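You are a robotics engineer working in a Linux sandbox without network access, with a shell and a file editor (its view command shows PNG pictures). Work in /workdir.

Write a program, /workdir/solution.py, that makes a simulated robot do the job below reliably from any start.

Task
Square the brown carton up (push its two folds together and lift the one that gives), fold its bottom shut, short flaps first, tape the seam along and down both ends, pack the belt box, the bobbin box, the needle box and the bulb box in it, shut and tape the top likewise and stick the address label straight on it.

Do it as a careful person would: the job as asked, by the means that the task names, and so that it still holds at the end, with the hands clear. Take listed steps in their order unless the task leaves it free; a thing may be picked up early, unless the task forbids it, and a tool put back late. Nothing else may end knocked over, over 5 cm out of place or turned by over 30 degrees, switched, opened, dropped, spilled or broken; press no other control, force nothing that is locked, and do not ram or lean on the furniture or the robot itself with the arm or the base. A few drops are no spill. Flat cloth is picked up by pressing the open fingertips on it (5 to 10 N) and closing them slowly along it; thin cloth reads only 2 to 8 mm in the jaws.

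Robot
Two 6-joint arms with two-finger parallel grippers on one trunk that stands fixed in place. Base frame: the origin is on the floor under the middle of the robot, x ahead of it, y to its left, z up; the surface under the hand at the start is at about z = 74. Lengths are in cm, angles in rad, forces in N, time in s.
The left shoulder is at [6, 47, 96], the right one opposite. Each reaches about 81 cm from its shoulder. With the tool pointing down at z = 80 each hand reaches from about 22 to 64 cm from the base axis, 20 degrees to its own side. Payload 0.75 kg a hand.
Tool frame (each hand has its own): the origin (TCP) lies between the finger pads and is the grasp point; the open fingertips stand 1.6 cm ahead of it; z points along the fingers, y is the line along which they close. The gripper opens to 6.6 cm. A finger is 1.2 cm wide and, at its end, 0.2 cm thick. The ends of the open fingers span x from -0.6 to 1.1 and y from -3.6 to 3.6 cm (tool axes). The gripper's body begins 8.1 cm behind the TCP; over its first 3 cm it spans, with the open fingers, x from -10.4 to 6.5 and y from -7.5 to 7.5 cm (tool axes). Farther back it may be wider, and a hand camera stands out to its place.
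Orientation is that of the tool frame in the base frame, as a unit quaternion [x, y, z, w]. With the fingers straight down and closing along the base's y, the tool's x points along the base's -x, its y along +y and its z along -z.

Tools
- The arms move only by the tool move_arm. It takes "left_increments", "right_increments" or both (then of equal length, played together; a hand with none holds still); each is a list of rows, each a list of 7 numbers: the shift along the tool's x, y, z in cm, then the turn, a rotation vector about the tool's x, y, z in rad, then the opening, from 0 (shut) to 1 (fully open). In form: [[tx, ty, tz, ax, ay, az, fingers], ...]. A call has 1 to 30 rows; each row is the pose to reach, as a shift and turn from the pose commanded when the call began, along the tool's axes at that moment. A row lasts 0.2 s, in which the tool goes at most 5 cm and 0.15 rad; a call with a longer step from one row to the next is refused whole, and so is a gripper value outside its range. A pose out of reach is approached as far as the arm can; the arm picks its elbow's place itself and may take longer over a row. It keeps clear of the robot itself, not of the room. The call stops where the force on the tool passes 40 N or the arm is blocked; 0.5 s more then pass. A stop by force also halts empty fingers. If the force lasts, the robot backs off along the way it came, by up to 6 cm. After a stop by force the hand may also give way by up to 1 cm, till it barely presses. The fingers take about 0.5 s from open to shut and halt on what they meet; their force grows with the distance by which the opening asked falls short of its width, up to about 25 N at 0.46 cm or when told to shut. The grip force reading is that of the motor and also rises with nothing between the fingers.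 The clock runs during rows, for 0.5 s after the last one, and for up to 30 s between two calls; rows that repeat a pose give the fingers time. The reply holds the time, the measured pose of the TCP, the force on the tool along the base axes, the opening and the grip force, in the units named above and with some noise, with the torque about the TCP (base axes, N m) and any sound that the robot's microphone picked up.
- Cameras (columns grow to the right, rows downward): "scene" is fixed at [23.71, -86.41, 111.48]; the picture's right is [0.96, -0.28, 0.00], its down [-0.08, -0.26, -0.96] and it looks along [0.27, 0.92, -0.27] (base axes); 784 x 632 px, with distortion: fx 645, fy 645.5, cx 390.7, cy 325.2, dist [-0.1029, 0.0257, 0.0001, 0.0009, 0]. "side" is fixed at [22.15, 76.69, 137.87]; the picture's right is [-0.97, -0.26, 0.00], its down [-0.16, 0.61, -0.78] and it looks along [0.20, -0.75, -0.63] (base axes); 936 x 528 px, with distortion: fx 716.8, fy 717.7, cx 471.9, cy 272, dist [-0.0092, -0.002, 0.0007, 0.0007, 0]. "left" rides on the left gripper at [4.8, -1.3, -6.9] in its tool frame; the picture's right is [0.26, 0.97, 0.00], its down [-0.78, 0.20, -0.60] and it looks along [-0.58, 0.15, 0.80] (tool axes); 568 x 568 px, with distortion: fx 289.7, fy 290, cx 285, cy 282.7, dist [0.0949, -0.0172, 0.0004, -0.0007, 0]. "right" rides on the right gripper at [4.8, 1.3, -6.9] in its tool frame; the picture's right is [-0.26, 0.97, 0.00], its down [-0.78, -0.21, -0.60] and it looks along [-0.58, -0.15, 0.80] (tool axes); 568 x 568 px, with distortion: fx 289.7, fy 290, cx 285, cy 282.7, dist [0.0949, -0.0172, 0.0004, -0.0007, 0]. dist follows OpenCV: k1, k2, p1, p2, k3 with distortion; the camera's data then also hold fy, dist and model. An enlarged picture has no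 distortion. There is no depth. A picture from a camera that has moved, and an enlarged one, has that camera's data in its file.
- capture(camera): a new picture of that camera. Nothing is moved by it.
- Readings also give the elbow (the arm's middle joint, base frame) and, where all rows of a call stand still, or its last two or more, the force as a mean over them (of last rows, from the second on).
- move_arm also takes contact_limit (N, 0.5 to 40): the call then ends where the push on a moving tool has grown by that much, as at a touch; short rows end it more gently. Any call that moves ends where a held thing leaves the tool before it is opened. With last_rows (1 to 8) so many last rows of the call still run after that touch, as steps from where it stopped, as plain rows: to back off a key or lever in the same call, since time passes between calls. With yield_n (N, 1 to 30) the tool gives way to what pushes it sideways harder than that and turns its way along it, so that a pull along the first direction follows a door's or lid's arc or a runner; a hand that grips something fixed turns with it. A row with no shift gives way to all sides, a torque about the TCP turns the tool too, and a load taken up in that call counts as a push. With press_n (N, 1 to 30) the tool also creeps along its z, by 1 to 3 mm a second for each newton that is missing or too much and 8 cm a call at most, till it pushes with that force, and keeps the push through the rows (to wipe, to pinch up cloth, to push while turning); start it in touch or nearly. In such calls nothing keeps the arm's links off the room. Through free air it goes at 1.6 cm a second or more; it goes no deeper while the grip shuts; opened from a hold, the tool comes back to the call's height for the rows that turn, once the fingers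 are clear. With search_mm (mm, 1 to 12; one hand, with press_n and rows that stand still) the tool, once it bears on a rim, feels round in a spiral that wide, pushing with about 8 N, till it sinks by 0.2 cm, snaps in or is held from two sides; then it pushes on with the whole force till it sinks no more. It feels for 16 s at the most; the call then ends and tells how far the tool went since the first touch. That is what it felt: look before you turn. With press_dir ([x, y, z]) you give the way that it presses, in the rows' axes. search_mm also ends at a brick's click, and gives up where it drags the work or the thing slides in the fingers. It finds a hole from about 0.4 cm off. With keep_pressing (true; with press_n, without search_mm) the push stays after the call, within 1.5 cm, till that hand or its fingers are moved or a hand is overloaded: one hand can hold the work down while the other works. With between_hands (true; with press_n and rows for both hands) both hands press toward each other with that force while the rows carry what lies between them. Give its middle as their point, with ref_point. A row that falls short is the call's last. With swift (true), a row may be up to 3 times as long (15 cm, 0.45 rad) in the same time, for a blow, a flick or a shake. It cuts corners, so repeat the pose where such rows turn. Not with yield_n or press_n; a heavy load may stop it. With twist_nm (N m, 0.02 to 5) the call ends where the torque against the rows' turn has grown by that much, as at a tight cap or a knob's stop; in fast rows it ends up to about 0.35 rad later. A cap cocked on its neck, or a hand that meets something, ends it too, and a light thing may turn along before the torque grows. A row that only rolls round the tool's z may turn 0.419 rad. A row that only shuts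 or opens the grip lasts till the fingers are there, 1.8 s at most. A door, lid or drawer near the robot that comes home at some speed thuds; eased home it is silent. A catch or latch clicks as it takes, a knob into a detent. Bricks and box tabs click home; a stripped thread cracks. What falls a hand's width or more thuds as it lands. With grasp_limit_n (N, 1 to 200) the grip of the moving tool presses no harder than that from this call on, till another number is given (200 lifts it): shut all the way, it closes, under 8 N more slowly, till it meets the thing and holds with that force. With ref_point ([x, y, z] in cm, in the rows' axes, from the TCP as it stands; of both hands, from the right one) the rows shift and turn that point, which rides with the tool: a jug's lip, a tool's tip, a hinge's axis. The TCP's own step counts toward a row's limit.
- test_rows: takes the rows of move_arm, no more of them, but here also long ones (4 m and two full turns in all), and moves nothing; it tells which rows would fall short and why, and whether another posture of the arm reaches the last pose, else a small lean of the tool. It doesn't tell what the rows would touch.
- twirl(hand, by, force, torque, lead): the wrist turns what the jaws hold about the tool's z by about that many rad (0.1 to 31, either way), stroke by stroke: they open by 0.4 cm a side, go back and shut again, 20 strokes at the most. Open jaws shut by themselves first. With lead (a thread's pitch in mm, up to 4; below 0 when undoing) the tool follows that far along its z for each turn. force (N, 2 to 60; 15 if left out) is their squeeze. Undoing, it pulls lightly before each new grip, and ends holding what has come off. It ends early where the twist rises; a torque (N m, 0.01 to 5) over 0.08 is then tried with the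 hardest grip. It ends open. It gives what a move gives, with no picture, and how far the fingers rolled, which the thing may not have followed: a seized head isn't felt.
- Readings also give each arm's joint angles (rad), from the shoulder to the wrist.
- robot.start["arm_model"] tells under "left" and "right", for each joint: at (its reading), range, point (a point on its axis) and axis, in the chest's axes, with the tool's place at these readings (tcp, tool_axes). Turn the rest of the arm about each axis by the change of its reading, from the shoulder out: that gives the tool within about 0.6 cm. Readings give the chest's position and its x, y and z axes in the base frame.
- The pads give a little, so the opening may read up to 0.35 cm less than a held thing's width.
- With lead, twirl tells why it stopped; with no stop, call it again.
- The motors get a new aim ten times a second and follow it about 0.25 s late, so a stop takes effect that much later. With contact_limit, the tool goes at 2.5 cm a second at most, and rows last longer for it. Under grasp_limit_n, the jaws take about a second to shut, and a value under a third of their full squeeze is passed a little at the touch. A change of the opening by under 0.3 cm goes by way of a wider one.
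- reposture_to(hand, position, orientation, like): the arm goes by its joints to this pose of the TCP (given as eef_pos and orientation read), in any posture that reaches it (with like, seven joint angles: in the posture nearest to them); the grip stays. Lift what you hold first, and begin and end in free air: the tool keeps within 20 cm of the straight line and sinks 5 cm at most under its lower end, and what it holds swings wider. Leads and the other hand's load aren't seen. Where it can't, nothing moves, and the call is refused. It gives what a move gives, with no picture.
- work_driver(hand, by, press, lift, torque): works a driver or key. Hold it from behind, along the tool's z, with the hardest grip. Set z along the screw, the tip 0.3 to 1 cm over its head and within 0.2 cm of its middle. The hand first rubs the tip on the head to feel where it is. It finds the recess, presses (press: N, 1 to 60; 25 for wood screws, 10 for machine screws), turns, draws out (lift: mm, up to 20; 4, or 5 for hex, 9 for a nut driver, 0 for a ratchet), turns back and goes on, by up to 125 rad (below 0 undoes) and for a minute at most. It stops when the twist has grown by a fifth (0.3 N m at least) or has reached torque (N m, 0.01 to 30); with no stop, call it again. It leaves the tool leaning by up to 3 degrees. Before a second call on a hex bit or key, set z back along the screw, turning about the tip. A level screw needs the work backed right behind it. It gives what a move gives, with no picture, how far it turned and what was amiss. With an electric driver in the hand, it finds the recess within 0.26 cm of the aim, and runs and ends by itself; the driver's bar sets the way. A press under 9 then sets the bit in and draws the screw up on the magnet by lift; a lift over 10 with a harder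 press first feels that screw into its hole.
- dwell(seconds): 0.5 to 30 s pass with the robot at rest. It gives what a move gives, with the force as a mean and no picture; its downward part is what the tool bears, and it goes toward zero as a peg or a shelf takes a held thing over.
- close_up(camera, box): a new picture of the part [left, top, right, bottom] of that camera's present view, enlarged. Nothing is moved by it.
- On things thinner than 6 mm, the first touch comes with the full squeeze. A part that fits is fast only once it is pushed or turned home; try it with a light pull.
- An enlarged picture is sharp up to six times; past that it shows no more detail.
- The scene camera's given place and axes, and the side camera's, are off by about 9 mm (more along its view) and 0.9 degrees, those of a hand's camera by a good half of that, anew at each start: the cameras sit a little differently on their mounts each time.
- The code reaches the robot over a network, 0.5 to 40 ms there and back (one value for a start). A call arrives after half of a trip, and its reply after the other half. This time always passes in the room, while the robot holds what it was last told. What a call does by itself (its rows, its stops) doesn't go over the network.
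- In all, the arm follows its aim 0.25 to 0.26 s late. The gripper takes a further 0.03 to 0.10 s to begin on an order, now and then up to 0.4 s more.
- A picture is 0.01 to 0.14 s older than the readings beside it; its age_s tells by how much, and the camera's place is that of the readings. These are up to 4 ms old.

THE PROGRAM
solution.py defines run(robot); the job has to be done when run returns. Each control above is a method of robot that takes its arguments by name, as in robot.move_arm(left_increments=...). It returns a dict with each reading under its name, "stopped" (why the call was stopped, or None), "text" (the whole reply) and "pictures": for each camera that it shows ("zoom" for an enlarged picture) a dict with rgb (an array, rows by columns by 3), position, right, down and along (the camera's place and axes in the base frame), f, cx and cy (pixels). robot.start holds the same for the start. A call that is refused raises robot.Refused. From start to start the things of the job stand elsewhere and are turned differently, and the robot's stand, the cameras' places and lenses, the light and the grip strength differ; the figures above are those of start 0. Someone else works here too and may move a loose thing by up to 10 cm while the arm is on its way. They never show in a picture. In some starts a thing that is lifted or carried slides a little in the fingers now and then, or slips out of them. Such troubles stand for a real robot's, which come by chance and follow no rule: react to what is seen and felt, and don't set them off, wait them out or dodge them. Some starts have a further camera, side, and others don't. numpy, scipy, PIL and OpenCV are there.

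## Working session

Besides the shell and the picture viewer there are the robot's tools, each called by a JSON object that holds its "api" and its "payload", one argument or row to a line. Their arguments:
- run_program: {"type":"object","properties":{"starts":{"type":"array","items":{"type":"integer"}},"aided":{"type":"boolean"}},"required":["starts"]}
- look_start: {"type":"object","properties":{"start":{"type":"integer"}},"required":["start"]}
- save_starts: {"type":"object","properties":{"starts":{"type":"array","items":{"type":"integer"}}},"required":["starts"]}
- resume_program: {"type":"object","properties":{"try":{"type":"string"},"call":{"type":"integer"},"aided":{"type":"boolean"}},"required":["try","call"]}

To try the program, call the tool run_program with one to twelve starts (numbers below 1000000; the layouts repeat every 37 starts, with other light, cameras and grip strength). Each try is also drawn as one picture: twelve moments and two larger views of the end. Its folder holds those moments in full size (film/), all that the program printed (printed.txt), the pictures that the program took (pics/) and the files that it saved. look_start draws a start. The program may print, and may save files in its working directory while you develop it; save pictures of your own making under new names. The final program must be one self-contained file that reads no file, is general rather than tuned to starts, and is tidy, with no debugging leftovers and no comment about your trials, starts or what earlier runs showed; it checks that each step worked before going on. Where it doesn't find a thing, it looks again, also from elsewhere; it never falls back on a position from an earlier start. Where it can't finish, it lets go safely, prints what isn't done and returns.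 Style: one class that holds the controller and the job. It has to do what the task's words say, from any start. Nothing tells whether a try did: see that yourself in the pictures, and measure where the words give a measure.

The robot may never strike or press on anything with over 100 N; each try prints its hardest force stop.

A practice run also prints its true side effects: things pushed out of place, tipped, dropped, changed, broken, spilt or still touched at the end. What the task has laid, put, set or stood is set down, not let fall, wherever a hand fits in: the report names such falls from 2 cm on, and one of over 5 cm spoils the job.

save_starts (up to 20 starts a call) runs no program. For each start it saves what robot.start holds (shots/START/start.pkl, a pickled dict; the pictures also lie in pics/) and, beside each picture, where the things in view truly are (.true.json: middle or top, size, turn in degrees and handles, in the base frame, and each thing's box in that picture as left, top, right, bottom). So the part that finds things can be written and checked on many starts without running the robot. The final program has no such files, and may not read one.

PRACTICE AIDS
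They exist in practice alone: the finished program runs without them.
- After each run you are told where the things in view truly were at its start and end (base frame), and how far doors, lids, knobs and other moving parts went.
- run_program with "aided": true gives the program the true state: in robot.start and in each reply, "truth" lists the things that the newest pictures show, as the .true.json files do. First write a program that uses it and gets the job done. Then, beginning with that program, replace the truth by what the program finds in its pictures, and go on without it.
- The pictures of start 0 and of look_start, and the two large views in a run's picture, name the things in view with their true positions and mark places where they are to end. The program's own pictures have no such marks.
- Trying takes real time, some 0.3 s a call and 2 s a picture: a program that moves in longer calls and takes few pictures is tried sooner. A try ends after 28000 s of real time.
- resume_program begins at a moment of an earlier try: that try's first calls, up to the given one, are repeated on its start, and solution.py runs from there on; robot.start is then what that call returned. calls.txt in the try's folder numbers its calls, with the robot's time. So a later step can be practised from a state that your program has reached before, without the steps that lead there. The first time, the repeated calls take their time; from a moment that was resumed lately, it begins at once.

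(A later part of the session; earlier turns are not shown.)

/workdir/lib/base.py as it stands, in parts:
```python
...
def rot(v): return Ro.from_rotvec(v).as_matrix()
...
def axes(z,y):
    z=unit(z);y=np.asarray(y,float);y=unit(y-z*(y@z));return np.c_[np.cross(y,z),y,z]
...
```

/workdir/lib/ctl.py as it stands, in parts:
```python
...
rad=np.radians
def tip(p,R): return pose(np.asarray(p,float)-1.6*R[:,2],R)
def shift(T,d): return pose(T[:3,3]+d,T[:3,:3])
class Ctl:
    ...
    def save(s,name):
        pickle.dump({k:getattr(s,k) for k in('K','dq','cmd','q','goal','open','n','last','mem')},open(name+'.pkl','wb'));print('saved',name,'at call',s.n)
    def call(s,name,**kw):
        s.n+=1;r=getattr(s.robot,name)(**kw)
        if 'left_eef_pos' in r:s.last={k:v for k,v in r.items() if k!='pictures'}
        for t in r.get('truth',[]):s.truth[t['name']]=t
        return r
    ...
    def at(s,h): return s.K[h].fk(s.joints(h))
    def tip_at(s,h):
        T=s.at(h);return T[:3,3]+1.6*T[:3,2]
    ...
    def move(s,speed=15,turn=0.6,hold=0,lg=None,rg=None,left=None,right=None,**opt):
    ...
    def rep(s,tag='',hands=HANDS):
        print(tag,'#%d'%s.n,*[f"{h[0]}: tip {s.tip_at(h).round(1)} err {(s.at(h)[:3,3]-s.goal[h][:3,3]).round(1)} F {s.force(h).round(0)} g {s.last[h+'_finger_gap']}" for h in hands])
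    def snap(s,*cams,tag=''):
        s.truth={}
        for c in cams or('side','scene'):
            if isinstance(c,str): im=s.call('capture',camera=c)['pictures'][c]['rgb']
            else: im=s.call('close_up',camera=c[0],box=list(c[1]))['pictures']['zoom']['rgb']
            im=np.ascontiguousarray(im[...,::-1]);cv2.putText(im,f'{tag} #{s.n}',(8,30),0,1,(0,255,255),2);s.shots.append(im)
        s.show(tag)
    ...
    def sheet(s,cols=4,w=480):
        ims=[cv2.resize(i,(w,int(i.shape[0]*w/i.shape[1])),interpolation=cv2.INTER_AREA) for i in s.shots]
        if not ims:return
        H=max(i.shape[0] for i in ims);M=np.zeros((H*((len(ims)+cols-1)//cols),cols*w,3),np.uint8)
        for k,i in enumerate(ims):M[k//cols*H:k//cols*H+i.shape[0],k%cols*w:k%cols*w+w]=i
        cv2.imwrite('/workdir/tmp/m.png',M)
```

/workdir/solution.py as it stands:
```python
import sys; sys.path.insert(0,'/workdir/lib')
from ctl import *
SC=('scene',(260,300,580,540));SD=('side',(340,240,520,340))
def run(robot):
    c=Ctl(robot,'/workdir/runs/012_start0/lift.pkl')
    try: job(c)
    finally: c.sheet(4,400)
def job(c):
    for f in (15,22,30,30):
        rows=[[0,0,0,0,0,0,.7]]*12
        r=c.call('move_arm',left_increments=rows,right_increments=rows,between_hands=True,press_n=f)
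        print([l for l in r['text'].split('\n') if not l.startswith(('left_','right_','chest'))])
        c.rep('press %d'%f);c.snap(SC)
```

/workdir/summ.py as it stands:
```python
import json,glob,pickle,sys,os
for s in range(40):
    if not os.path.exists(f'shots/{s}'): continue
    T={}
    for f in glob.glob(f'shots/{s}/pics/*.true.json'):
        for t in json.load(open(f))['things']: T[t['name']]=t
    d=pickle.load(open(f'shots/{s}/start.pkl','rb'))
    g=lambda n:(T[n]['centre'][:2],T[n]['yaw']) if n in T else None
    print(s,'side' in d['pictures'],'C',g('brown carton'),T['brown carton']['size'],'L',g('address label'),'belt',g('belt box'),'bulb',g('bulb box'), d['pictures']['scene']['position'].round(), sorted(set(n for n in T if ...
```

View /workdir/start0/pics/000_scene.png

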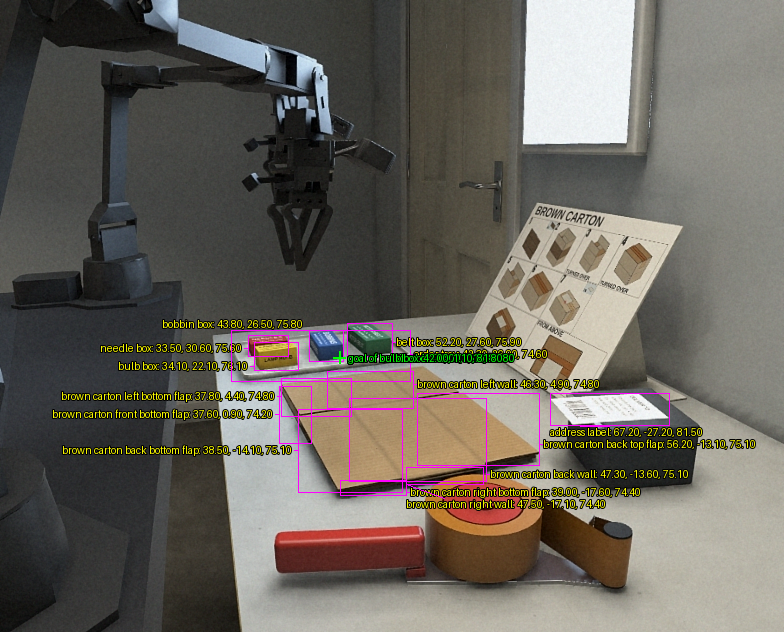

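View /workdir/start0/pics/000_side.png

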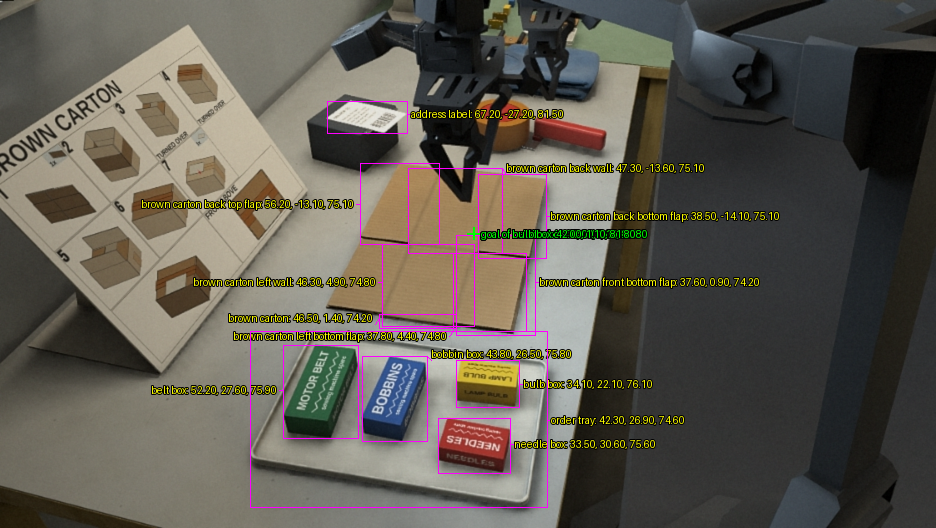

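```bash
cd /workdir; cat runs/012_start0/solution.py; cat runs/012_start0/printed.txt; cat runs/012_start0/calls.txt; python summ.py | head -50
```

```text
import sys; sys.path.insert(0,'/workdir/lib')
from ctl import *
SC=('scene',(260,330,580,540));SD=('side',(340,240,520,340))
def run(robot):
    c=Ctl(robot)
    try: job(c)
    finally: c.sheet(4,400)
def job(c):
    yaw=rad(3.3);u=rot([0,0,yaw])@Y;v=rot([0,0,yaw])@X
    B=np.array([47.1,-9.6,74.2]);A=B+22*u;C=B-15*u
    RLf=lambda a:axes(-Z*np.cos(a)-u*np.sin(a),v);RRf=lambda a:axes(-Z*np.cos(a)+u*np.sin(a),-v)
    c.move(left=tip(A+u*2+Z*6,RLf(.3)),right=tip(C-u*2+Z*6,RRf(.3)),lg=.7,rg=.7)
    al,ar,zl,zr=.3,.4,.1,.1
    RL=RLf(al);RR=RRf(ar)
    c.move(left=tip(A+u*2+Z*zl,RL),right=tip(C-u*2+Z*(zr-.2),RR),speed=6,hold=1)
    pl=A-u*.8+Z*(zl+.3)-v*.6;pr=C+u*1.8+Z*(zr+.2)-v*.6
    c.move(left=tip(pl,RL),right=tip(pr,RR),speed=3,hold=1);c.rep('push')
    pr=pr+Z*4+u*.5
    c.move(right=tip(pr,RR),speed=3,hold=2);c.rep('lift');c.snap(SC);c.save('lift')
    for k in range(5):
        pl=pl-u*.6-v*.35+Z*.1;pr=pr+u*1-v*.45+Z*.35
        r=c.move(left=tip(pl,RL),right=tip(pr,RR),speed=3,hold=3);c.rep('more');c.snap(SC)
        if r['stopped']:break
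push #3 l: tip [45.8 12.8 74.7] err [0.6 1.2 0.1] F [-12.  14.   7.] g 4.6 r: tip [ 48.2 -25.   74.8] err [ 0.9 -2.2  0.3] F [ -8. -13.   8.] g 4.52
lift #4 l: tip [45.9 12.9 74.7] err [0.6 1.3 0.1] F [-11.  14.   7.] g 4.6 r: tip [ 47.7 -24.9  77.2] err [ 0.5 -2.6 -1.3] F [  1. -10.  -6.] g 4.6
   T  carton[46.6, 1.6, 75.0]y-88.0t4 btf:0 bw:178 lbf:0 ltf:0 lw:2 rbf:-0 rtf:-0 rw:2
saved lift at call 5
more #6 l: tip [45.9 12.9 74.6] err [ 0.9  2.  -0.1] F [-11.  16.   7.] g 4.56 r: tip [ 47.8 -24.8  77.6] err [ 1.1 -3.5 -1.2] F [  5. -12.  -6.] g 4.6
   T  carton[46.6, 1.6, 75.1]y-88.0t5 btf:0 bw:178 lbf:0 ltf:0 lw:2 rbf:-0 rtf:-0 rw:2
more #8 l: tip [46.  12.9 74.7] err [ 1.4  2.6 -0.1] F [-13.  20.   8.] g 4.52 r: tip [ 48.  -24.8  78.1] err [ 1.8 -4.4 -1.1] F [  9. -15.  -5.] g 4.6
   T  carton[46.7, 1.6, 75.2]y-88.0t5 btf:0 bw:178 lbf:0 ltf:0 lw:2 rbf:-0 rtf:-0 rw:2
more #10 l: tip [45.9 12.9 74.6] err [ 1.6  3.2 -0.3] F [-12.  22.   8.] g 4.56 r: tip [ 48.2 -24.8  78.4] err [ 2.4 -5.3 -1.2] F [ 12. -17.  -4.] g 4.56
   T  carton[46.8, 1.7, 75.3]y-87.0t6 bw:178 fbf:-0 lbf:0 ltf:0 lw:2 rbf:-0 rtf:-0 rw:2
   ! 12 ['stops so far: 1', 'stopped in row 4 (right hand): the arm was blocked (hand on something outside); the commanded pose is now the measured one']
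more #12 l: tip [45.9 12.9 74.6] err [0. 0. 0.] F [-14.  27.   8.] g 4.56 r: tip [ 48.3 -25.   78.7] err [0. 0. 0.] F [ 14. -20.  -4.] g 4.6
   T  carton[46.8, 1.6, 75.4]y-87.0t6 bw:178 fbf:-0 lbf:0 ltf:0 lw:2 rbf:-0 rtf:-0 rw:2
1 3.4 s move_arm
2 5.4 s move_arm
3 7.5 s move_arm
4 9.9 s move_arm
5 9.9 s close_up
6 11.4 s move_arm
7 11.5 s close_up
8 13.1 s move_arm
9 13.1 s close_up
10 14.7 s move_arm
11 14.7 s close_up
12 16.0 s move_arm
13 16.0 s close_up
0 True C ([46.5, 1.4], -87.0) [22.0, 10.1, 0.4] L ([67.2, -27.2], -101.0) belt ([52.2, 27.6], -84.0) bulb ([34.1, 22.1], 7.0) [ 24. -86. 111.] []
1 True C ([43.5, -1.1], -92.0) [22.0, 10.1, 0.4] L ([68.3, -31.3], -83.0) belt ([50.6, 22.9], -88.0) bulb ([32.1, 18.7], 3.0) [  4. 114. 121.] []
2 True C ([45.4, -12.1], -90.0) [22.0, 10.1, 0.4] L ([67.3, -37.2], -77.0) belt ([51.7, 20.0], -77.0) bulb ([34.3, 12.4], 14.0) [  5. -90. 116.] []
3 True C ([49.9, 3.3], -92.0) [22.0, 10.1, 0.4] L ([71.2, -20.6], -88.0) belt ([59.5, 30.8], -90.0) bulb ([40.8, 27.3], 1.0) [ -3. 115. 122.] []
4 True C ([44.6, -8.4], -91.0) [22.0, 10.1, 0.4] L ([69.3, -35.8], -99.0) belt ([54.3, 18.9], -79.0) bulb ([36.7, 11.8], 12.0) [ -1. 109. 112.] []
5 True C ([40.1, 0.1], -79.0) [22.0, 10.1, 0.4] L ([61.9, -27.4], -90.0) belt ([49.3, 24.7], -89.0) bulb ([30.8, 20.6], 2.0) [ 22. -86. 104.] []
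6 True C ([43.2, 4.2], -81.0) [22.0, 10.1, 0.4] L ([66.7, -21.8], -110.0) belt ([52.8, 33.0], -95.0) bulb ([33.9, 30.9], -4.0) [  9. -74. 119.] []
7 True C ([43.9, -7.6], -75.0) [22.0, 10.1, 0.4] L ([67.2, -35.8], -83.0) belt ([53.8, 17.5], -87.0) bulb ([35.4, 12.8], 4.0) [-21.  51. 115.] []
8 True C ([41.4, -3.0], -90.0) [22.0, 10.1, 0.4] L ([66.7, -27.9], -87.0) belt ([51.8, 25.6], -96.0) bulb ([32.9, 23.8], -5.0) [ 13. -78. 124.] []
9 True C ([44.4, -8.7], -84.0) [22.0, 10.1, 0.4] L ([65.0, -36.5], -82.0) belt ([54.9, 14.5], -88.0) bulb ([36.4, 10.2], 3.0) [ 23. -89. 125.] []
10 True C ([41.4, -8.0], -90.0) [22.0, 10.1, 0.4] L ([66.8, -30.6], -87.0) belt ([53.2, 26.0], -77.0) bulb ([35.8, 18.3], 14.0) [ 32.  83. 124.] []
11 True C ([43.6, 0.7], -90.0) [22.0, 10.1, 0.4] L ([64.3, -25.8], -98.0) belt ([51.8, 25.0], -94.0) bulb ([32.9, 22.7], -3.0) [ 20. 121. 121.] []
12 True C ([42.7, 3.0], -92.0) [22.0, 10.1, 0.4] L ([64.3, -21.2], -85.0) belt ([51.8, 31.7], -87.0) bulb ([33.5, 27.0], 4.0) [   9. -103.  139.] []
13 True C ([39.6, 4.1], -90.0) [22.0, 10.1, 0.4] L ([64.1, -25.7], -83.0) belt ([51.9, 27.3], -89.0) bulb ([33.3, 23.3], 2.0) [  8.  81. 115.] []
14 True C ([45.7, -0.9], -88.0) [22.0, 10.1, 0.4] L ([67.2, -27.6], -80.0) belt ([53.1, 25.7], -88.0) bulb ([34.6, 21.3], 3.0) [  5. -78. 118.] []
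15 True C ([46.3, -6.3], -91.0) [22.0, 10.1, 0.4] L ([65.7, -32.5], -88.0) belt ([35.9, 30.7], 85.0) bulb ([54.7, 32.9], 176.0) [  1. 112. 134.] []
16 True C ([37.7, -2.9], -90.0) [22.0, 10.1, 0.4] L ([61.8, -31.4], -81.0) belt ([49.2, 25.2], -75.0) bulb ([32.1, 16.9], 16.0) [ 13.  84. 105.] []
17 True C ([48.5, -5.5], -86.0) [22.0, 10.1, 0.4] L ([73.2, -31.2], -99.0) belt ([55.8, 23.3], -89.0) bulb ([37.2, 19.3], 2.0) [ 34.  86. 111.] []
18 True C ([40.9, 11.7], -85.0) [22.0, 10.1, 0.4] L ([58.7, -15.1], -86.0) belt ([47.6, 36.6], -84.0) bulb ([29.5, 31.0], 7.0) [ -5. 123. 120.] []
19 True C ([43.2, -9.0], -82.0) [22.0, 10.1, 0.4] L ([65.7, -36.3], -92.0) belt ([51.6, 18.6], -88.0) bulb ([33.1, 14.4], 3.0) [ 20.  75. 119.] []
20 True C ([44.4, -8.4], -105.0) [22.0, 10.1, 0.4] L ([67.5, -35.7], -91.0) belt ([53.8, 17.8], -86.0) bulb ([35.5, 12.8], 5.0) [  5.  66. 127.] []
21 True C ([48.6, 8.5], -89.0) [22.0, 10.1, 0.4] L ([69.4, -16.5], -87.0) belt ([59.3, 37.0], -88.0) bulb ([40.8, 32.8], 3.0) [ 39.  98. 108.] []
22 True C ([47.5, -1.9], -96.0) [22.0, 10.1, 0.4] L ([69.9, -26.5], -79.0) belt ([56.7, 25.8], -91.0) bulb ([38.0, 22.3], 0.0) [  4.  78. 108.] []
23 True C ([45.7, 6.5], -80.0) [22.0, 10.1, 0.4] L ([67.5, -20.4], -98.0) belt ([50.9, 33.5], -89.0) bulb ([32.4, 29.6], 2.0) [  6. 122. 138.] []
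24 True C ([43.6, -1.1], -82.0) [22.0, 10.1, 0.4] L ([64.5, -26.0], -81.0) belt ([53.3, 26.3], -90.0) bulb ([34.6, 22.7], 1.0) [ 24.  84. 119.] []
25 True C ([43.7, -5.8], -82.0) [22.0, 10.1, 0.4] L ([63.7, -30.2], -91.0) belt ([54.8, 20.5], -91.0) bulb ([36.0, 17.3], 0.0) [  10. -119.  112.] []
26 True C ([48.5, -2.5], -83.0) [22.0, 10.1, 0.4] L ([72.6, -30.1], -87.0) belt ([56.6, 21.5], -96.0) bulb ([37.6, 19.9], -5.0) [ 28.  84. 115.] []
27 True C ([37.2, -3.2], -95.0) [22.0, 10.1, 0.4] L ([58.8, -30.8], -84.0) belt ([47.8, 20.4], -86.0) bulb ([29.4, 15.6], 5.0) [ 12.  79. 106.] []
28 True C ([44.6, -0.2], -86.0) [22.0, 10.1, 0.4] L ([66.5, -26.5], -86.0) belt ([50.3, 28.4], -89.0) bulb ([31.6, 24.5], 2.0) [  5. 119. 124.] []
29 True C ([39.2, -0.7], -82.0) [22.0, 10.1, 0.4] L ([61.0, -26.1], -102.0) belt ([49.4, 27.8], -81.0) bulb ([31.5, 21.3], 10.0) [  -9. -151.  133.] []
30 True C ([44.1, -12.6], -91.0) [22.0, 10.1, 0.4] L ([66.7, -35.4], -92.0) belt ([52.1, 17.7], -85.0) bulb ([33.9, 12.3], 6.0) [ 15.  73. 121.] []
31 True C ([48.1, 4.3], -83.0) [22.0, 10.1, 0.4] L ([72.6, -21.9], -90.0) belt ([58.5, 30.9], -87.0) bulb ([40.0, 26.3], 4.0) [ 16. -75. 116.] []
32 True C ([43.5, -1.4], -93.0) [22.0, 10.1, 0.4] L ([65.2, -25.3], -99.0) belt ([51.4, 24.6], -89.0) bulb ([32.8, 20.8], 2.0) [ 12. 118. 118.] []
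33 True C ([39.4, 5.1], -99.0) [22.0, 10.1, 0.4] L ([58.8, -21.2], -85.0) belt ([47.8, 32.1], -86.0) bulb ([29.4, 27.3], 5.0) [  1.  80. 123.] []
34 True C ([43.7, -2.3], -87.0) [22.0, 10.1, 0.4] L ([66.3, -27.5], -83.0) belt ([53.5, 25.4], -97.0) bulb ([34.6, 24.0], -6.0) [ -4. 156. 128.] []
35 True C ([44.2, 6.9], -95.0) [22.0, 10.1, 0.4] L ([62.8, -19.5], -90.0) belt ([51.8, 31.5], -88.0) bulb ([33.3, 27.1], 3.0) [  5.  85. 113.] []
36 True C ([44.0, -8.9], -89.0) [22.0, 10.1, 0.4] L ([65.2, -38.1], -92.0) belt ([53.5, 17.9], -95.0) bulb ([34.6, 15.9], -4.0) [ 14. -87. 124.] []
37 True C ([46.5, 1.4], -87.0) [22.0, 10.1, 0.4] L ([67.2, -27.2], -101.0) belt ([52.2, 27.6], -84.0) bulb ([34.1, 22.1], 7.0) [ 33.  88. 117.] []
38 True C ([43.5, -1.1], -92.0) [22.0, 10.1, 0.4] L ([68.3, -31.3], -83.0) belt ([50.6, 22.9], -88.0) bulb ([32.1, 18.7], 3.0) [ 25. -86. 127.] []
39 True C ([45.4, -12.2], -90.0) [22.0, 10.1, 0.4] L ([67.3, -37.3], -77.0) belt ([51.7, 20.0], -77.0) bulb ([34.3, 12.4], 14.0) [ -8.  99. 139.] []
```

```bash
cd /workdir; cat > solution.py <<'EOF'
import sys; sys.path.insert(0,'/workdir/lib')
from ctl import *
SC=('scene',(230,300,580,540));SD=('side',(440,200,620,380))
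def run(robot):
    c=Ctl(robot)
    try: job(c)
    finally: c.sheet(4,400)
def job(c):
    yaw=rad(3.3);u=rot([0,0,yaw])@Y;v=rot([0,0,yaw])@X
    B=np.array([47.1,-9.6,74.2]);A=B+22*u;C=B-15*u
    RRf=lambda a:axes(-Z*np.cos(a)+u*np.sin(a),-v)
    a=rad(35);RL=axes(v*np.sin(a)-Z*np.cos(a),v)
    low=lambda p:tip(p+RL[:,1]*3.4,RL)
    E=A-u*13-v*12.65;E[2]=74
    c.move(left=low(E-v*1.5+Z*5),right=tip(C-u*2+Z*6,RRf(.3)),lg=1,rg=.7)
    RR=RRf(.45)
    c.move(left=low(E-v*1.5-Z*.3),right=tip(C-u*2-Z*.1,RR),speed=6,hold=1);c.rep('down')
    lt=lambda:(c.tip_at('left')-c.at('left')[:3,1]*3.4).round(2)
    print(E,lt());c.snap('left',SC)
    c.move(left=low(E-v*1.5+Z*1.6),speed=4,hold=1);print(lt())
    c.move(left=low(E+v*1.0+Z*1.2),speed=3,hold=1);print(lt());c.snap('left',SC)
    c.move(left=low(E+v*1.0-Z*.6),speed=3,hold=1);print(lt());c.rep('pin');c.snap('left',SC);c.save('pin')
    pr=C+u*1.0+Z*.2-v*.3
    c.move(right=tip(pr,RR),speed=3,hold=1);c.rep('push')
    for k in range(3):
        pr=pr+Z*1.5+u*.2
        c.move(right=tip(pr,RR),speed=3,hold=1);c.rep('lift');c.snap('left',SC)
EOF
```

```text
(no output)
```

{"api": "run_program", "payload": {
  "starts": [0],
  "aided": true
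}}

```text
start 0: the program ran to its end; ended at 17 s after 21 calls; force stops 0; side effects: pk carton right is still touched; pk carton back is still touched; pk carton front bottom is still touched; picture: runs/015_start0/film.png
truly, at the start (base frame, cm): brown carton middle [46.5, 1.4, 74.2], turned -87.0 degrees; belt box middle [52.2, 27.6, 75.9], turned -84.0 degrees; brown carton inside top [42.0, 1.1, 81.8], turned -87.0 degrees; bobbin box middle [43.8, 26.5, 75.8], turned -89.0 degrees; needle box middle [33.5, 30.6, 75.6], turned 2.0 degrees; bulb box middle [34.1, 22.1, 76.1], turned 7.0 degrees; address label middle [67.2, -27.2, 81.5], turned -101.0 degrees; brown carton back bottom flap middle [38.5, -14.1, 75.1], turned to 0.0 degrees (shut 90.0, open 0.0); brown carton right bottom flap middle [39.0, -17.6, 74.4], turned to -0.0 degrees (shut 90.0, open 0.0); brown carton back wall middle [47.3, -13.6, 75.1], turned to 178.0 degrees (shut 90.0, open 0.0); brown carton front bottom flap middle [37.6, 0.9, 74.2], turned to 0.0 degrees (shut 90.0, open 0.0); brown carton right wall middle [47.5, -17.1, 74.4], turned to 2.0 degrees (shut 90.0, open 0.0); brown carton left bottom flap middle [37.8, 4.4, 74.8], turned to 0.0 degrees (shut 90.0, open 0.0); order tray middle [42.3, 26.9, 74.6], turned -86.0 degrees; brown carton left wall middle [46.3, 4.9, 74.8], turned to 2.0 degrees (shut 90.0, open 0.0); brown carton back top flap middle [56.2, -13.1, 75.1], turned to 0.0 degrees (shut 90.0, open 0.0)
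truly, at the end (base frame, cm): brown carton middle [47.7, 2.0, 74.2], turned -84.0 degrees; belt box middle [52.2, 27.6, 75.9], turned -84.0 degrees; brown carton inside top [43.2, 1.5, 81.8], turned -84.0 degrees; bobbin box middle [43.8, 26.5, 75.8], turned -89.0 degrees; needle box middle [33.5, 30.6, 75.6], turned 2.0 degrees; bulb box middle [34.1, 22.1, 76.1], turned 7.0 degrees; address label middle [67.2, -27.2, 81.5], turned -101.0 degrees; brown carton front bottom flap middle [38.8, 1.0, 74.2], turned to -0.1 degrees (shut 90.0, open 0.0); brown carton left bottom flap middle [38.9, 4.8, 76.1], turned to 0.3 degrees (shut 90.0, open 0.0); brown carton right wall middle [49.6, -16.3, 75.8], turned to 12.3 degrees (shut 90.0, open 0.0); brown carton right bottom flap middle [41.1, -17.2, 75.8], turned to -0.0 degrees (shut 90.0, open 0.0); brown carton left wall middle [47.3, 5.6, 76.2], turned to 12.3 degrees (shut 90.0, open 0.0); brown carton back wall middle [49.2, -12.6, 77.8], turned to 167.7 degrees (shut 90.0, open 0.0); brown carton back bottom flap middle [40.4, -13.5, 77.8], turned to 0.0 degrees (shut 90.0, open 0.0); brown carton right top flap middle [58.0, -15.4, 75.8], turned to -0.0 degrees (shut 90.0, open 0.0); red tape gun middle [42.5, -38.8, 76.9], turned -12.0 degrees
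truly, parts that move: brown carton back bottom flap turns from 90 (shut) to 0 (open) degrees: 0 at the start, 0 to 0 on the way, 0 at the end; brown carton right bottom flap turns from 90 (shut) to 0 (open) degrees: -0 at the start, -0 to -0 on the way, -0 at the end; brown carton back wall turns from 90 (shut) to 0 (open) degrees: 178 at the start, 167.7 to 178 on the way, 167.7 at the end; brown carton front bottom flap turns from 90 (shut) to 0 (open) degrees: 0 at the start, -0.1 to 0 on the way, -0.1 at the end; brown carton right wall turns from 90 (shut) to 0 (open) degrees: 2 at the start, 2 to 12.3 on the way, 12.3 at the end; brown carton left bottom flap turns from 90 (shut) to 0 (open) degrees: 0 at the start, 0 to 0.3 on the way, 0.3 at the end; brown carton left wall turns from 90 (shut) to 0 (open) degrees: 2 at the start, 2 to 12.3 on the way, 12.3 at the end; brown carton back top flap turns from 90 (shut) to 0 (open) degrees: 0 at the start, 0 to 0 on the way, 0 at the end
down #2 l: tip [35.6 -1.1 76.3] err [0.4 0.2 0.7] F [-6. 13. 10.] g 6.57 r: tip [ 48.1 -25.9  74.8] err [-0.   0.6  0.7] F [1. 1. 5.] g 4.6
[33.95 -1.34 74.  ] [32.89 -1.19 74.36]
   T  carton[46.5, 1.4, 74.2]y-87.0t0 bbf:0 bw:178 fbf:0 lbf:0 lw:2 rbf:-0 rtf:-0 rw:2 pe gun[42.5, -38.8, 76.9]y-12.0t0
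[32.73 -0.94 74.39]
[34.81 -1.15 75.19]
   T  carton[47.0, 1.3, 74.2]y-88.0t0 bbf:0 bw:178 fbf:0 lbf:0 lw:2 rbf:-0 rtf:-0 rw:2 pe gun[42.5, -38.8, 76.9]y-12.0t0
[35.3  -1.51 74.67]
pin #9 l: tip [38.  -1.4 76.7] err [ 0.3 -0.2  1.3] F [-6. 10. 13.] g 6.54 r: tip [ 48.1 -26.   74.7] err [0.  0.6 0.6] F [-1.  1.  6.] g 4.6
   T  carton[47.4, 1.0, 74.2]y-88.0t0 bbf:0 bw:178 fbf:-0.1 lbf:0.3 lw:2 rbf:-0 rtf:-0 rw:2 pe gun[42.5, -38.8, 76.9]y-12.0t0
saved pin at call 11
push #12 l: tip [38.2 -1.4 76.6] err [ 0.4 -0.2  1.2] F [-5. 10. 12.] g 6.5 r: tip [ 48.4 -25.4  74.8] err [ 0.8 -1.8  0.4] F [ -7. -10.   7.] g 4.56
lift #13 l: tip [38.4 -1.2 76.6] err [ 0.6 -0.1  1.2] F [-5. 10. 13.] g 6.5 r: tip [ 48.  -25.1  74.9] err [ 0.4 -1.7 -1. ] F [ 3. -7. -6.] g 4.6
   T  carton[47.6, 1.8, 74.2]y-85.0t0 bbf:0 bw:178 fbf:-0.1 lbf:0.3 lw:2 rbf:-0 rtf:-0 rw:2 pe gun[42.5, -38.8, 76.9]y-12.0t0
lift #16 l: tip [38.4 -1.2 76.6] err [ 0.7 -0.1  1.2] F [-3. 10. 12.] g 6.5 r: tip [ 48.  -24.9  76.3] err [ 0.4 -1.7 -1.1] F [ 7. -5. -7.] g 4.6
   T  carton[47.7, 1.9, 74.2]y-84.0t0 bbf:0 bw:173.2 fbf:-0.1 lbf:0.3 lw:6.8 rbf:-0 rtf:-0 rw:6.8 pe gun[42.5, -38.8, 76.9]y-12.0t0
lift #19 l: tip [38.4 -1.2 76.6] err [ 0.7 -0.1  1.2] F [-5.  9. 12.] g 6.5 r: tip [ 47.8 -24.7  77.7] err [ 0.2 -1.7 -1.2] F [ 2. -6. -7.] g 4.6
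   T  carton[47.7, 2.0, 74.2]y-84.0t0 bbf:0 bw:167.7 fbf:-0.1 lbf:0.3 lw:12.3 rbf:-0 rtf:-0 rw:12.3 pe gun[42.5, -38.8, 76.9]y-12.0t0
```

View /workdir/tmp/m.png

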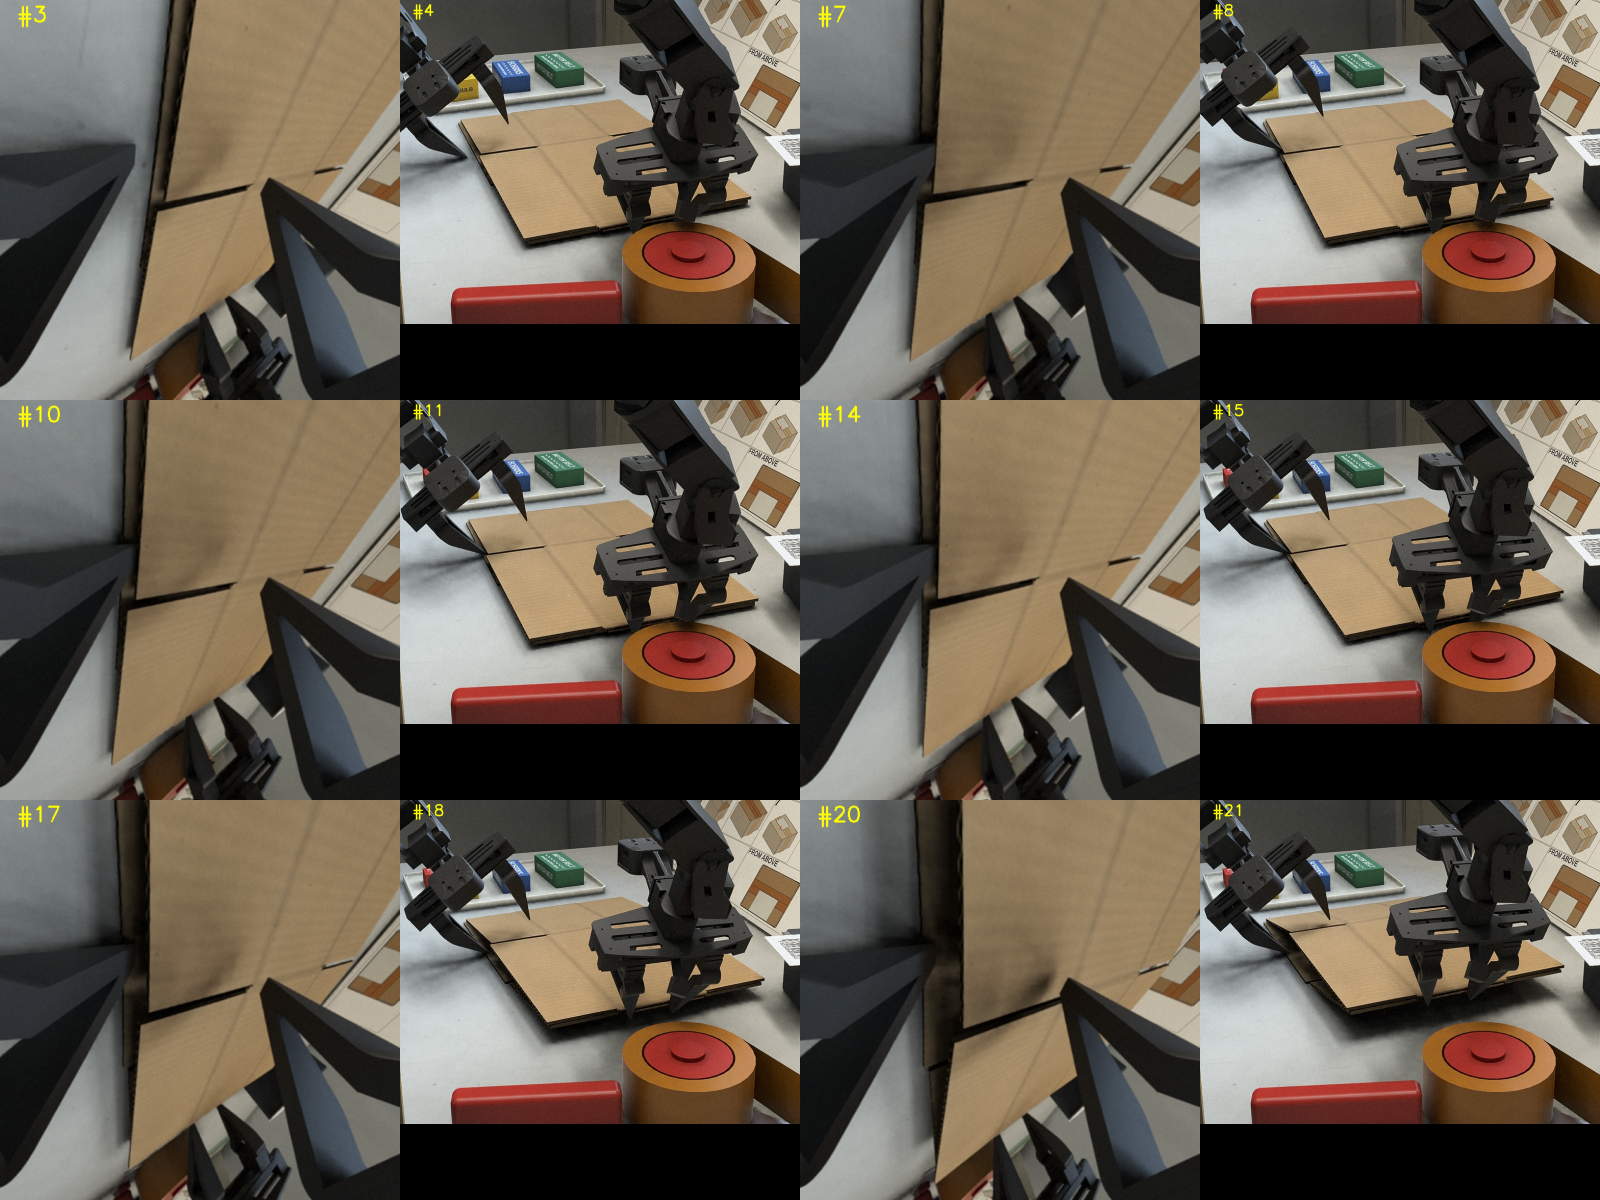

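```bash
cd /workdir
cat > solution.py <<'EOF'
import sys; sys.path.insert(0,'/workdir/lib')
from ctl import *
SC=('scene',(200,240,600,540));SD=('side',(440,200,620,380))
def run(robot):
    c=Ctl(robot,'/workdir/runs/015_start0/pin.pkl')
    try: job(c)
    finally: c.sheet(4,400)
def job(c):
    yaw=rad(3.3);u=rot([0,0,yaw])@Y;v=rot([0,0,yaw])@X
    B=np.array([47.1,-9.6,74.2]);A=B+22*u;C=B-15*u
    RRf=lambda a:axes(-Z*np.cos(a)+u*np.sin(a),-v);RLf=lambda a:axes(-Z*np.cos(a)-u*np.sin(a),v)
    RR=RRf(.45)
    pr=C+u*1.0+Z*.2-v*.3
    c.move(right=tip(pr,RR),speed=3,hold=1);c.rep('push')
    pr=pr+Z*4.5+u*.6
    c.move(right=tip(pr,RR),speed=3,hold=1);c.rep('lift');c.snap(SC)
    c.move(left=[shift(c.goal['left'],Z*1.5-v*1),shift(c.goal['left'],Z*3-v*4)],speed=4,hold=2);c.snap(SC,tag='unpin')
    c.move(right=tip(pr-u*3,RR),speed=4,hold=3);c.snap(SC,tag='free')
    c.call('dwell',seconds=3);c.snap(SC,tag='free3');c.save('ajar')
EOF
```

```text
(no output)
```

{"api": "resume_program", "payload": {
  "try": "015_start0",
  "call": 11,
  "aided": true
}}

```text
start 0: the program ran to its end; ended at 23 s after 9 calls; force stops 0; side effects: none; picture: runs/016_start0/film.png
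truly, at the start (base frame, cm): brown carton middle [46.5, 1.4, 74.2], turned -87.0 degrees; belt box middle [52.2, 27.6, 75.9], turned -84.0 degrees; brown carton inside top [42.0, 1.1, 81.8], turned -87.0 degrees; bobbin box middle [43.8, 26.5, 75.8], turned -89.0 degrees; needle box middle [33.5, 30.6, 75.6], turned 2.0 degrees; bulb box middle [34.1, 22.1, 76.1], turned 7.0 degrees; address label middle [67.2, -27.2, 81.5], turned -101.0 degrees; brown carton back bottom flap middle [38.5, -14.1, 75.1], turned to 0.0 degrees (shut 90.0, open 0.0); brown carton right bottom flap middle [39.0, -17.6, 74.4], turned to -0.0 degrees (shut 90.0, open 0.0); brown carton back wall middle [47.3, -13.6, 75.1], turned to 178.0 degrees (shut 90.0, open 0.0); brown carton front bottom flap middle [37.6, 0.9, 74.2], turned to 0.0 degrees (shut 90.0, open 0.0); brown carton right wall middle [47.5, -17.1, 74.4], turned to 2.0 degrees (shut 90.0, open 0.0); brown carton left bottom flap middle [37.8, 4.4, 74.8], turned to 0.0 degrees (shut 90.0, open 0.0); order tray middle [42.3, 26.9, 74.6], turned -86.0 degrees; brown carton left wall middle [46.3, 4.9, 74.8], turned to 2.0 degrees (shut 90.0, open 0.0); brown carton back top flap middle [56.2, -13.1, 75.1], turned to 0.0 degrees (shut 90.0, open 0.0)
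truly, at the end (base frame, cm): brown carton middle [46.1, 3.4, 74.2], turned -81.0 degrees; belt box middle [52.2, 27.6, 75.9], turned -84.0 degrees; brown carton inside top [41.7, 2.7, 81.8], turned -81.0 degrees; bobbin box middle [43.8, 26.5, 75.8], turned -89.0 degrees; needle box middle [33.5, 30.6, 75.6], turned 2.0 degrees; bulb box middle [34.1, 22.1, 76.1], turned 7.0 degrees; address label middle [67.2, -27.2, 81.5], turned -101.0 degrees; brown carton front bottom flap middle [37.3, 2.0, 74.2], turned to 0.1 degrees (shut 90.0, open 0.0); brown carton left bottom flap middle [37.1, 5.5, 74.8], turned to 0.3 degrees (shut 90.0, open 0.0); brown carton right wall middle [49.1, -14.9, 74.4], turned to 2.0 degrees (shut 90.0, open 0.0); brown carton right bottom flap middle [40.7, -16.2, 74.4], turned to -0.0 degrees (shut 90.0, open 0.0); brown carton back bottom flap middle [39.7, -12.8, 75.1], turned to 0.0 degrees (shut 90.0, open 0.0); red tape gun middle [42.5, -38.8, 76.9], turned -12.0 degrees; brown carton back wall middle [48.5, -11.4, 75.1], turned to 178.0 degrees (shut 90.0, open 0.0); brown carton left wall middle [45.5, 6.9, 74.8], turned to 2.0 degrees (shut 90.0, open 0.0); brown carton right top flap middle [57.4, -13.5, 74.4], turned to -0.0 degrees (shut 90.0, open 0.0)
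truly, parts that move: brown carton back bottom flap turns from 90 (shut) to 0 (open) degrees: 0 at the start, 0 to 0 on the way, 0 at the end; brown carton right bottom flap turns from 90 (shut) to 0 (open) degrees: -0 at the start, -0 to -0 on the way, -0 at the end; brown carton back wall turns from 90 (shut) to 0 (open) degrees: 178 at the start, 167.8 to 178 on the way, 178 at the end; brown carton front bottom flap turns from 90 (shut) to 0 (open) degrees: 0 at the start, -0.1 to 0.1 on the way, 0.1 at the end; brown carton right wall turns from 90 (shut) to 0 (open) degrees: 2 at the start, 2 to 12.2 on the way, 2 at the end; brown carton left bottom flap turns from 90 (shut) to 0 (open) degrees: 0 at the start, 0 to 0.3 on the way, 0.3 at the end; brown carton left wall turns from 90 (shut) to 0 (open) degrees: 2 at the start, 2 to 12.2 on the way, 2 at the end; brown carton back top flap turns from 90 (shut) to 0 (open) degrees: 0 at the start, 0 to 0 on the way, 0 at the end
push #12 l: tip [38.2 -1.4 76.6] err [ 0.4 -0.2  1.2] F [-5.  9. 12.] g 6.5 r: tip [ 48.5 -25.4  74.8] err [ 0.8 -1.8  0.4] F [ -6. -10.   7.] g 4.56
lift #13 l: tip [38.4 -1.2 76.6] err [ 0.7 -0.1  1.2] F [-4. 10. 12.] g 6.5 r: tip [ 47.7 -24.6  77.7] err [ 0.2 -1.6 -1.2] F [ 1. -6. -7.] g 4.6
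   T  carton[47.7, 2.0, 74.2]y-84.0t0 bbf:0 bw:167.8 fbf:-0.1 lbf:0.3 lw:12.2 rbf:-0 rtf:-0 rw:12.2 pe gun[42.5, -38.8, 76.9]y-12.0t0
   T unpin carton[46.1, 3.4, 74.2]y-81.0t0 bbf:0 bw:178 fbf:0.1 lbf:0.3 lw:2 rbf:-0 rtf:-0 rw:2 pe gun[42.5, -38.8, 76.9]y-12.0t0
   T free carton[46.1, 3.4, 74.2]y-81.0t0 bbf:0 bw:178 fbf:0.1 lbf:0.3 lw:2 rbf:-0 rtf:-0 rw:2 pe gun[42.5, -38.8, 76.9]y-12.0t0
   T free3 carton[46.1, 3.4, 74.2]y-81.0t0 bbf:0 bw:178 fbf:0.1 lbf:0.3 lw:2 rbf:-0 rtf:-0 rw:2 pe gun[42.5, -38.8, 76.9]y-12.0t0
saved ajar at call 20
```

```bash
cd /workdir
cat > solution.py <<'EOF'
import sys; sys.path.insert(0,'/workdir/lib')
from ctl import *
SC=('scene',(160,160,620,540));SD=('side',(440,200,620,380))
def run(robot):
    c=Ctl(robot,'/workdir/runs/015_start0/pin.pkl')
    try: job(c)
    finally: c.sheet(4,400)
def job(c):
    yaw=rad(3.3);u=rot([0,0,yaw])@Y;v=rot([0,0,yaw])@X
    B=np.array([47.1,-9.6,74.2]);A=B+22*u;C=B-15*u
    RRf=lambda a:axes(-Z*np.cos(a)+u*np.sin(a),-v);RLf=lambda a:axes(-Z*np.cos(a)-u*np.sin(a),v)
    RR=RRf(.45)
    pr=C+u*1.0+Z*.2-v*.3
    c.move(right=tip(pr,RR),speed=3,hold=1);c.rep('push')
    pr=pr+Z*3.8+u*.4
    c.move(right=tip(pr,RR),speed=3,hold=1);c.rep('lift');c.snap(SC)
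    # close the left fingers about the lower one
    G=c.goal['left']
    for k in range(1,5):
        c.move(left=shift(G,-G[:3,1]*3.3*k/4),lg=1-k/4,speed=4)
    c.rep('closed');c.snap(SC)
    for th in (20,35,50,70,90):
        t=rad(th);p=B-u*15*np.cos(t)+Z*(15*np.sin(t)-(th-10)/40+.8)+u*.9-v*.3
        c.move(right=tip(p,RR),speed=4,hold=1);c.rep(th);c.snap(SC)
    c.save('up')
    c.move(right=tip(p-u*6,RR),speed=4,hold=3);c.snap(SC,tag='free')
    c.call('dwell',seconds=3);c.snap(SC,tag='free3')
EOF
```

```text
(no output)
```

{"api": "resume_program", "payload": {
  "try": "015_start0",
  "call": 11,
  "aided": true
}}

```text
start 0: the program ran to its end; ended at 34 s after 22 calls; force stops 0; side effects: pk carton left bottom is still touched; picture: runs/017_start0/film.png
truly, at the start (base frame, cm): brown carton middle [46.5, 1.4, 74.2], turned -87.0 degrees; belt box middle [52.2, 27.6, 75.9], turned -84.0 degrees; brown carton inside top [42.0, 1.1, 81.8], turned -87.0 degrees; bobbin box middle [43.8, 26.5, 75.8], turned -89.0 degrees; needle box middle [33.5, 30.6, 75.6], turned 2.0 degrees; bulb box middle [34.1, 22.1, 76.1], turned 7.0 degrees; address label middle [67.2, -27.2, 81.5], turned -101.0 degrees; brown carton back bottom flap middle [38.5, -14.1, 75.1], turned to 0.0 degrees (shut 90.0, open 0.0); brown carton right bottom flap middle [39.0, -17.6, 74.4], turned to -0.0 degrees (shut 90.0, open 0.0); brown carton back wall middle [47.3, -13.6, 75.1], turned to 178.0 degrees (shut 90.0, open 0.0); brown carton front bottom flap middle [37.6, 0.9, 74.2], turned to 0.0 degrees (shut 90.0, open 0.0); brown carton right wall middle [47.5, -17.1, 74.4], turned to 2.0 degrees (shut 90.0, open 0.0); brown carton left bottom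 flap middle [37.8, 4.4, 74.8], turned to 0.0 degrees (shut 90.0, open 0.0); order tray middle [42.3, 26.9, 74.6], turned -86.0 degrees; brown carton left wall middle [46.3, 4.9, 74.8], turned to 2.0 degrees (shut 90.0, open 0.0); brown carton back top flap middle [56.2, -13.1, 75.1], turned to 0.0 degrees (shut 90.0, open 0.0)
truly, at the end (base frame, cm): brown carton middle [48.6, 2.3, 74.2], turned -85.0 degrees; belt box middle [52.2, 27.6, 75.9], turned -84.0 degrees; brown carton inside top [44.1, 1.9, 81.8], turned -85.0 degrees; bobbin box middle [43.8, 26.5, 75.8], turned -89.0 degrees; needle box middle [33.5, 30.6, 75.6], turned 2.0 degrees; bulb box middle [34.1, 22.1, 76.1], turned 7.0 degrees; address label middle [67.2, -27.2, 81.5], turned -101.0 degrees; brown carton front bottom flap middle [39.7, 1.6, 74.2], turned to 0.0 degrees (shut 90.0, open 0.0); brown carton left bottom flap middle [39.8, 5.1, 74.8], turned to 0.4 degrees (shut 90.0, open 0.0); brown carton back bottom flap middle [41.1, -13.4, 75.1], turned to 0.0 degrees (shut 90.0, open 0.0); brown carton back wall middle [49.9, -12.6, 75.1], turned to 178.0 degrees (shut 90.0, open 0.0); brown carton left wall middle [48.3, 5.8, 74.8], turned to 2.0 degrees (shut 90.0, open 0.0); brown carton right wall middle [50.2, -16.1, 74.4], turned to 2.0 degrees (shut 90.0, open 0.0); brown carton right bottom flap middle [41.8, -16.8, 74.4], turned to -0.0 degrees (shut 90.0, open 0.0); brown carton back top flap middle [58.8, -11.8, 75.1], turned to 0.0 degrees (shut 90.0, open 0.0); brown carton right top flap middle [58.7, -15.3, 74.4], turned to 0.0 degrees (shut 90.0, open 0.0)
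truly, parts that move: brown carton back bottom flap turns from 90 (shut) to 0 (open) degrees: 0 at the start, 0 to 0 on the way, 0 at the end; brown carton right bottom flap turns from 90 (shut) to 0 (open) degrees: -0 at the start, -0 to -0 on the way, -0 at the end; brown carton back wall turns from 90 (shut) to 0 (open) degrees: 178 at the start, 169.9 to 178 on the way, 178 at the end; brown carton front bottom flap turns from 90 (shut) to 0 (open) degrees: 0 at the start, -0.1 to 0 on the way, 0 at the end; brown carton right wall turns from 90 (shut) to 0 (open) degrees: 2 at the start, 2 to 10.1 on the way, 2 at the end; brown carton left bottom flap turns from 90 (shut) to 0 (open) degrees: 0 at the start, -1.5 to 0.4 on the way, 0.4 at the end; brown carton left wall turns from 90 (shut) to 0 (open) degrees: 2 at the start, 2 to 10.1 on the way, 2 at the end; brown carton back top flap turns from 90 (shut) to 0 (open) degrees: 0 at the start, 0 to 0 on the way, 0 at the end
push #12 l: tip [38.2 -1.4 76.6] err [ 0.4 -0.2  1.2] F [-5. 10. 12.] g 6.5 r: tip [ 48.5 -25.4  74.8] err [ 0.8 -1.8  0.4] F [ -7. -11.   7.] g 4.56
lift #13 l: tip [38.4 -1.2 76.6] err [ 0.7 -0.1  1.2] F [-4.  9. 12.] g 6.5 r: tip [ 47.9 -24.8  77.2] err [ 0.3 -1.6 -1. ] F [ 4. -5. -7.] g 4.6
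   T  carton[47.7, 1.9, 74.2]y-84.0t0 bbf:0 bw:169.9 fbf:-0.1 lbf:0.3 lw:10.1 rbf:-0 rtf:-0 rw:10.1 pe gun[42.5, -38.8, 76.9]y-12.0t0
closed #18 l: tip [37.4 -1.2 75.2] err [2.3 0.1 1.7] F [ 6. -6.  8.] g 0.95 r: tip [ 47.  -23.   77.4] err [-0.5  0.2 -0.8] F [ 3.  2. -6.] g 4.6
   T  carton[48.7, 2.4, 74.2]y-85.0t0 bbf:0 bw:178 fbf:0 lbf:0.4 lw:2 rbf:-0 rtf:0 rw:2 pe gun[42.5, -38.8, 76.9]y-12.0t0
20 #20 l: tip [37.4 -1.2 75.2] err [2.3 0.1 1.7] F [ 5. -5.  8.] g 0.95 r: tip [ 47.1 -22.9  78.9] err [-0.4 -0.1 -1. ] F [ 1. -1. -6.] g 4.6
   T  carton[48.7, 2.4, 74.2]y-85.0t0 bbf:0 bw:178 fbf:0 lbf:0.4 lw:2 rbf:-0 rtf:0 rw:2 pe gun[42.5, -38.8, 76.9]y-12.0t0
35 #22 l: tip [37.4 -1.2 75.2] err [2.3 0.1 1.7] F [ 6. -6.  8.] g 0.95 r: tip [ 47.1 -21.1  82. ] err [-0.4 -0.1 -1. ] F [ 1. -0. -6.] g 4.6
   T  carton[48.6, 2.4, 74.2]y-85.0t0 bbf:0 btf:0 bw:178 fbf:0 lbf:0.4 lw:2 rbf:-0 rtf:0 rw:2
50 #24 l: tip [37.4 -1.2 75.1] err [2.3 0.1 1.7] F [ 5. -6.  8.] g 0.91 r: tip [ 46.8 -18.5  84.4] err [-0.5 -0.1 -1.1] F [ 2. -0. -6.] g 4.6
   T  carton[48.6, 2.4, 74.2]y-85.0t0 bbf:0 btf:0 bw:178 fbf:0 lbf:0.4 lw:2 rbf:-0 rtf:0 rw:2
70 #26 l: tip [37.4 -1.2 75.2] err [2.3 0.1 1.7] F [ 5. -4.  9.] g 0.91 r: tip [ 47.1 -14.1  87.9] err [ 0.  -0.2  0.3] F [-10.  -6.  -1.] g 4.6
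   T  carton[48.6, 2.4, 74.2]y-85.0t0 bbf:0 btf:0 bw:178 fbf:0 lbf:0.4 lw:2 rbf:-0 rtf:0 rw:2
90 #28 l: tip [37.3 -1.2 75.2] err [2.2 0.  1.7] F [ 5. -4.  9.] g 0.91 r: tip [46.7 -8.9 88.2] err [-0.1 -0.2  0.2] F [-10.  -8.  -1.] g 4.6
   T  carton[48.6, 2.4, 74.2]y-85.0t0 bbf:0 btf:0 bw:178 fbf:0 lbf:0.4 lw:2 rbf:-0 rtf:0 rw:2
saved up at call 29
   T free carton[48.6, 2.4, 74.2]y-85.0t0 bbf:0 btf:0 bw:178 fbf:0 lbf:0.4 lw:2 rbf:-0 rtf:0 rw:2
   T free3 carton[48.6, 2.3, 74.2]y-85.0t0 bbf:0 btf:0 bw:178 fbf:0 lbf:0.4 lw:2 rbf:-0 rtf:0 rw:2
```

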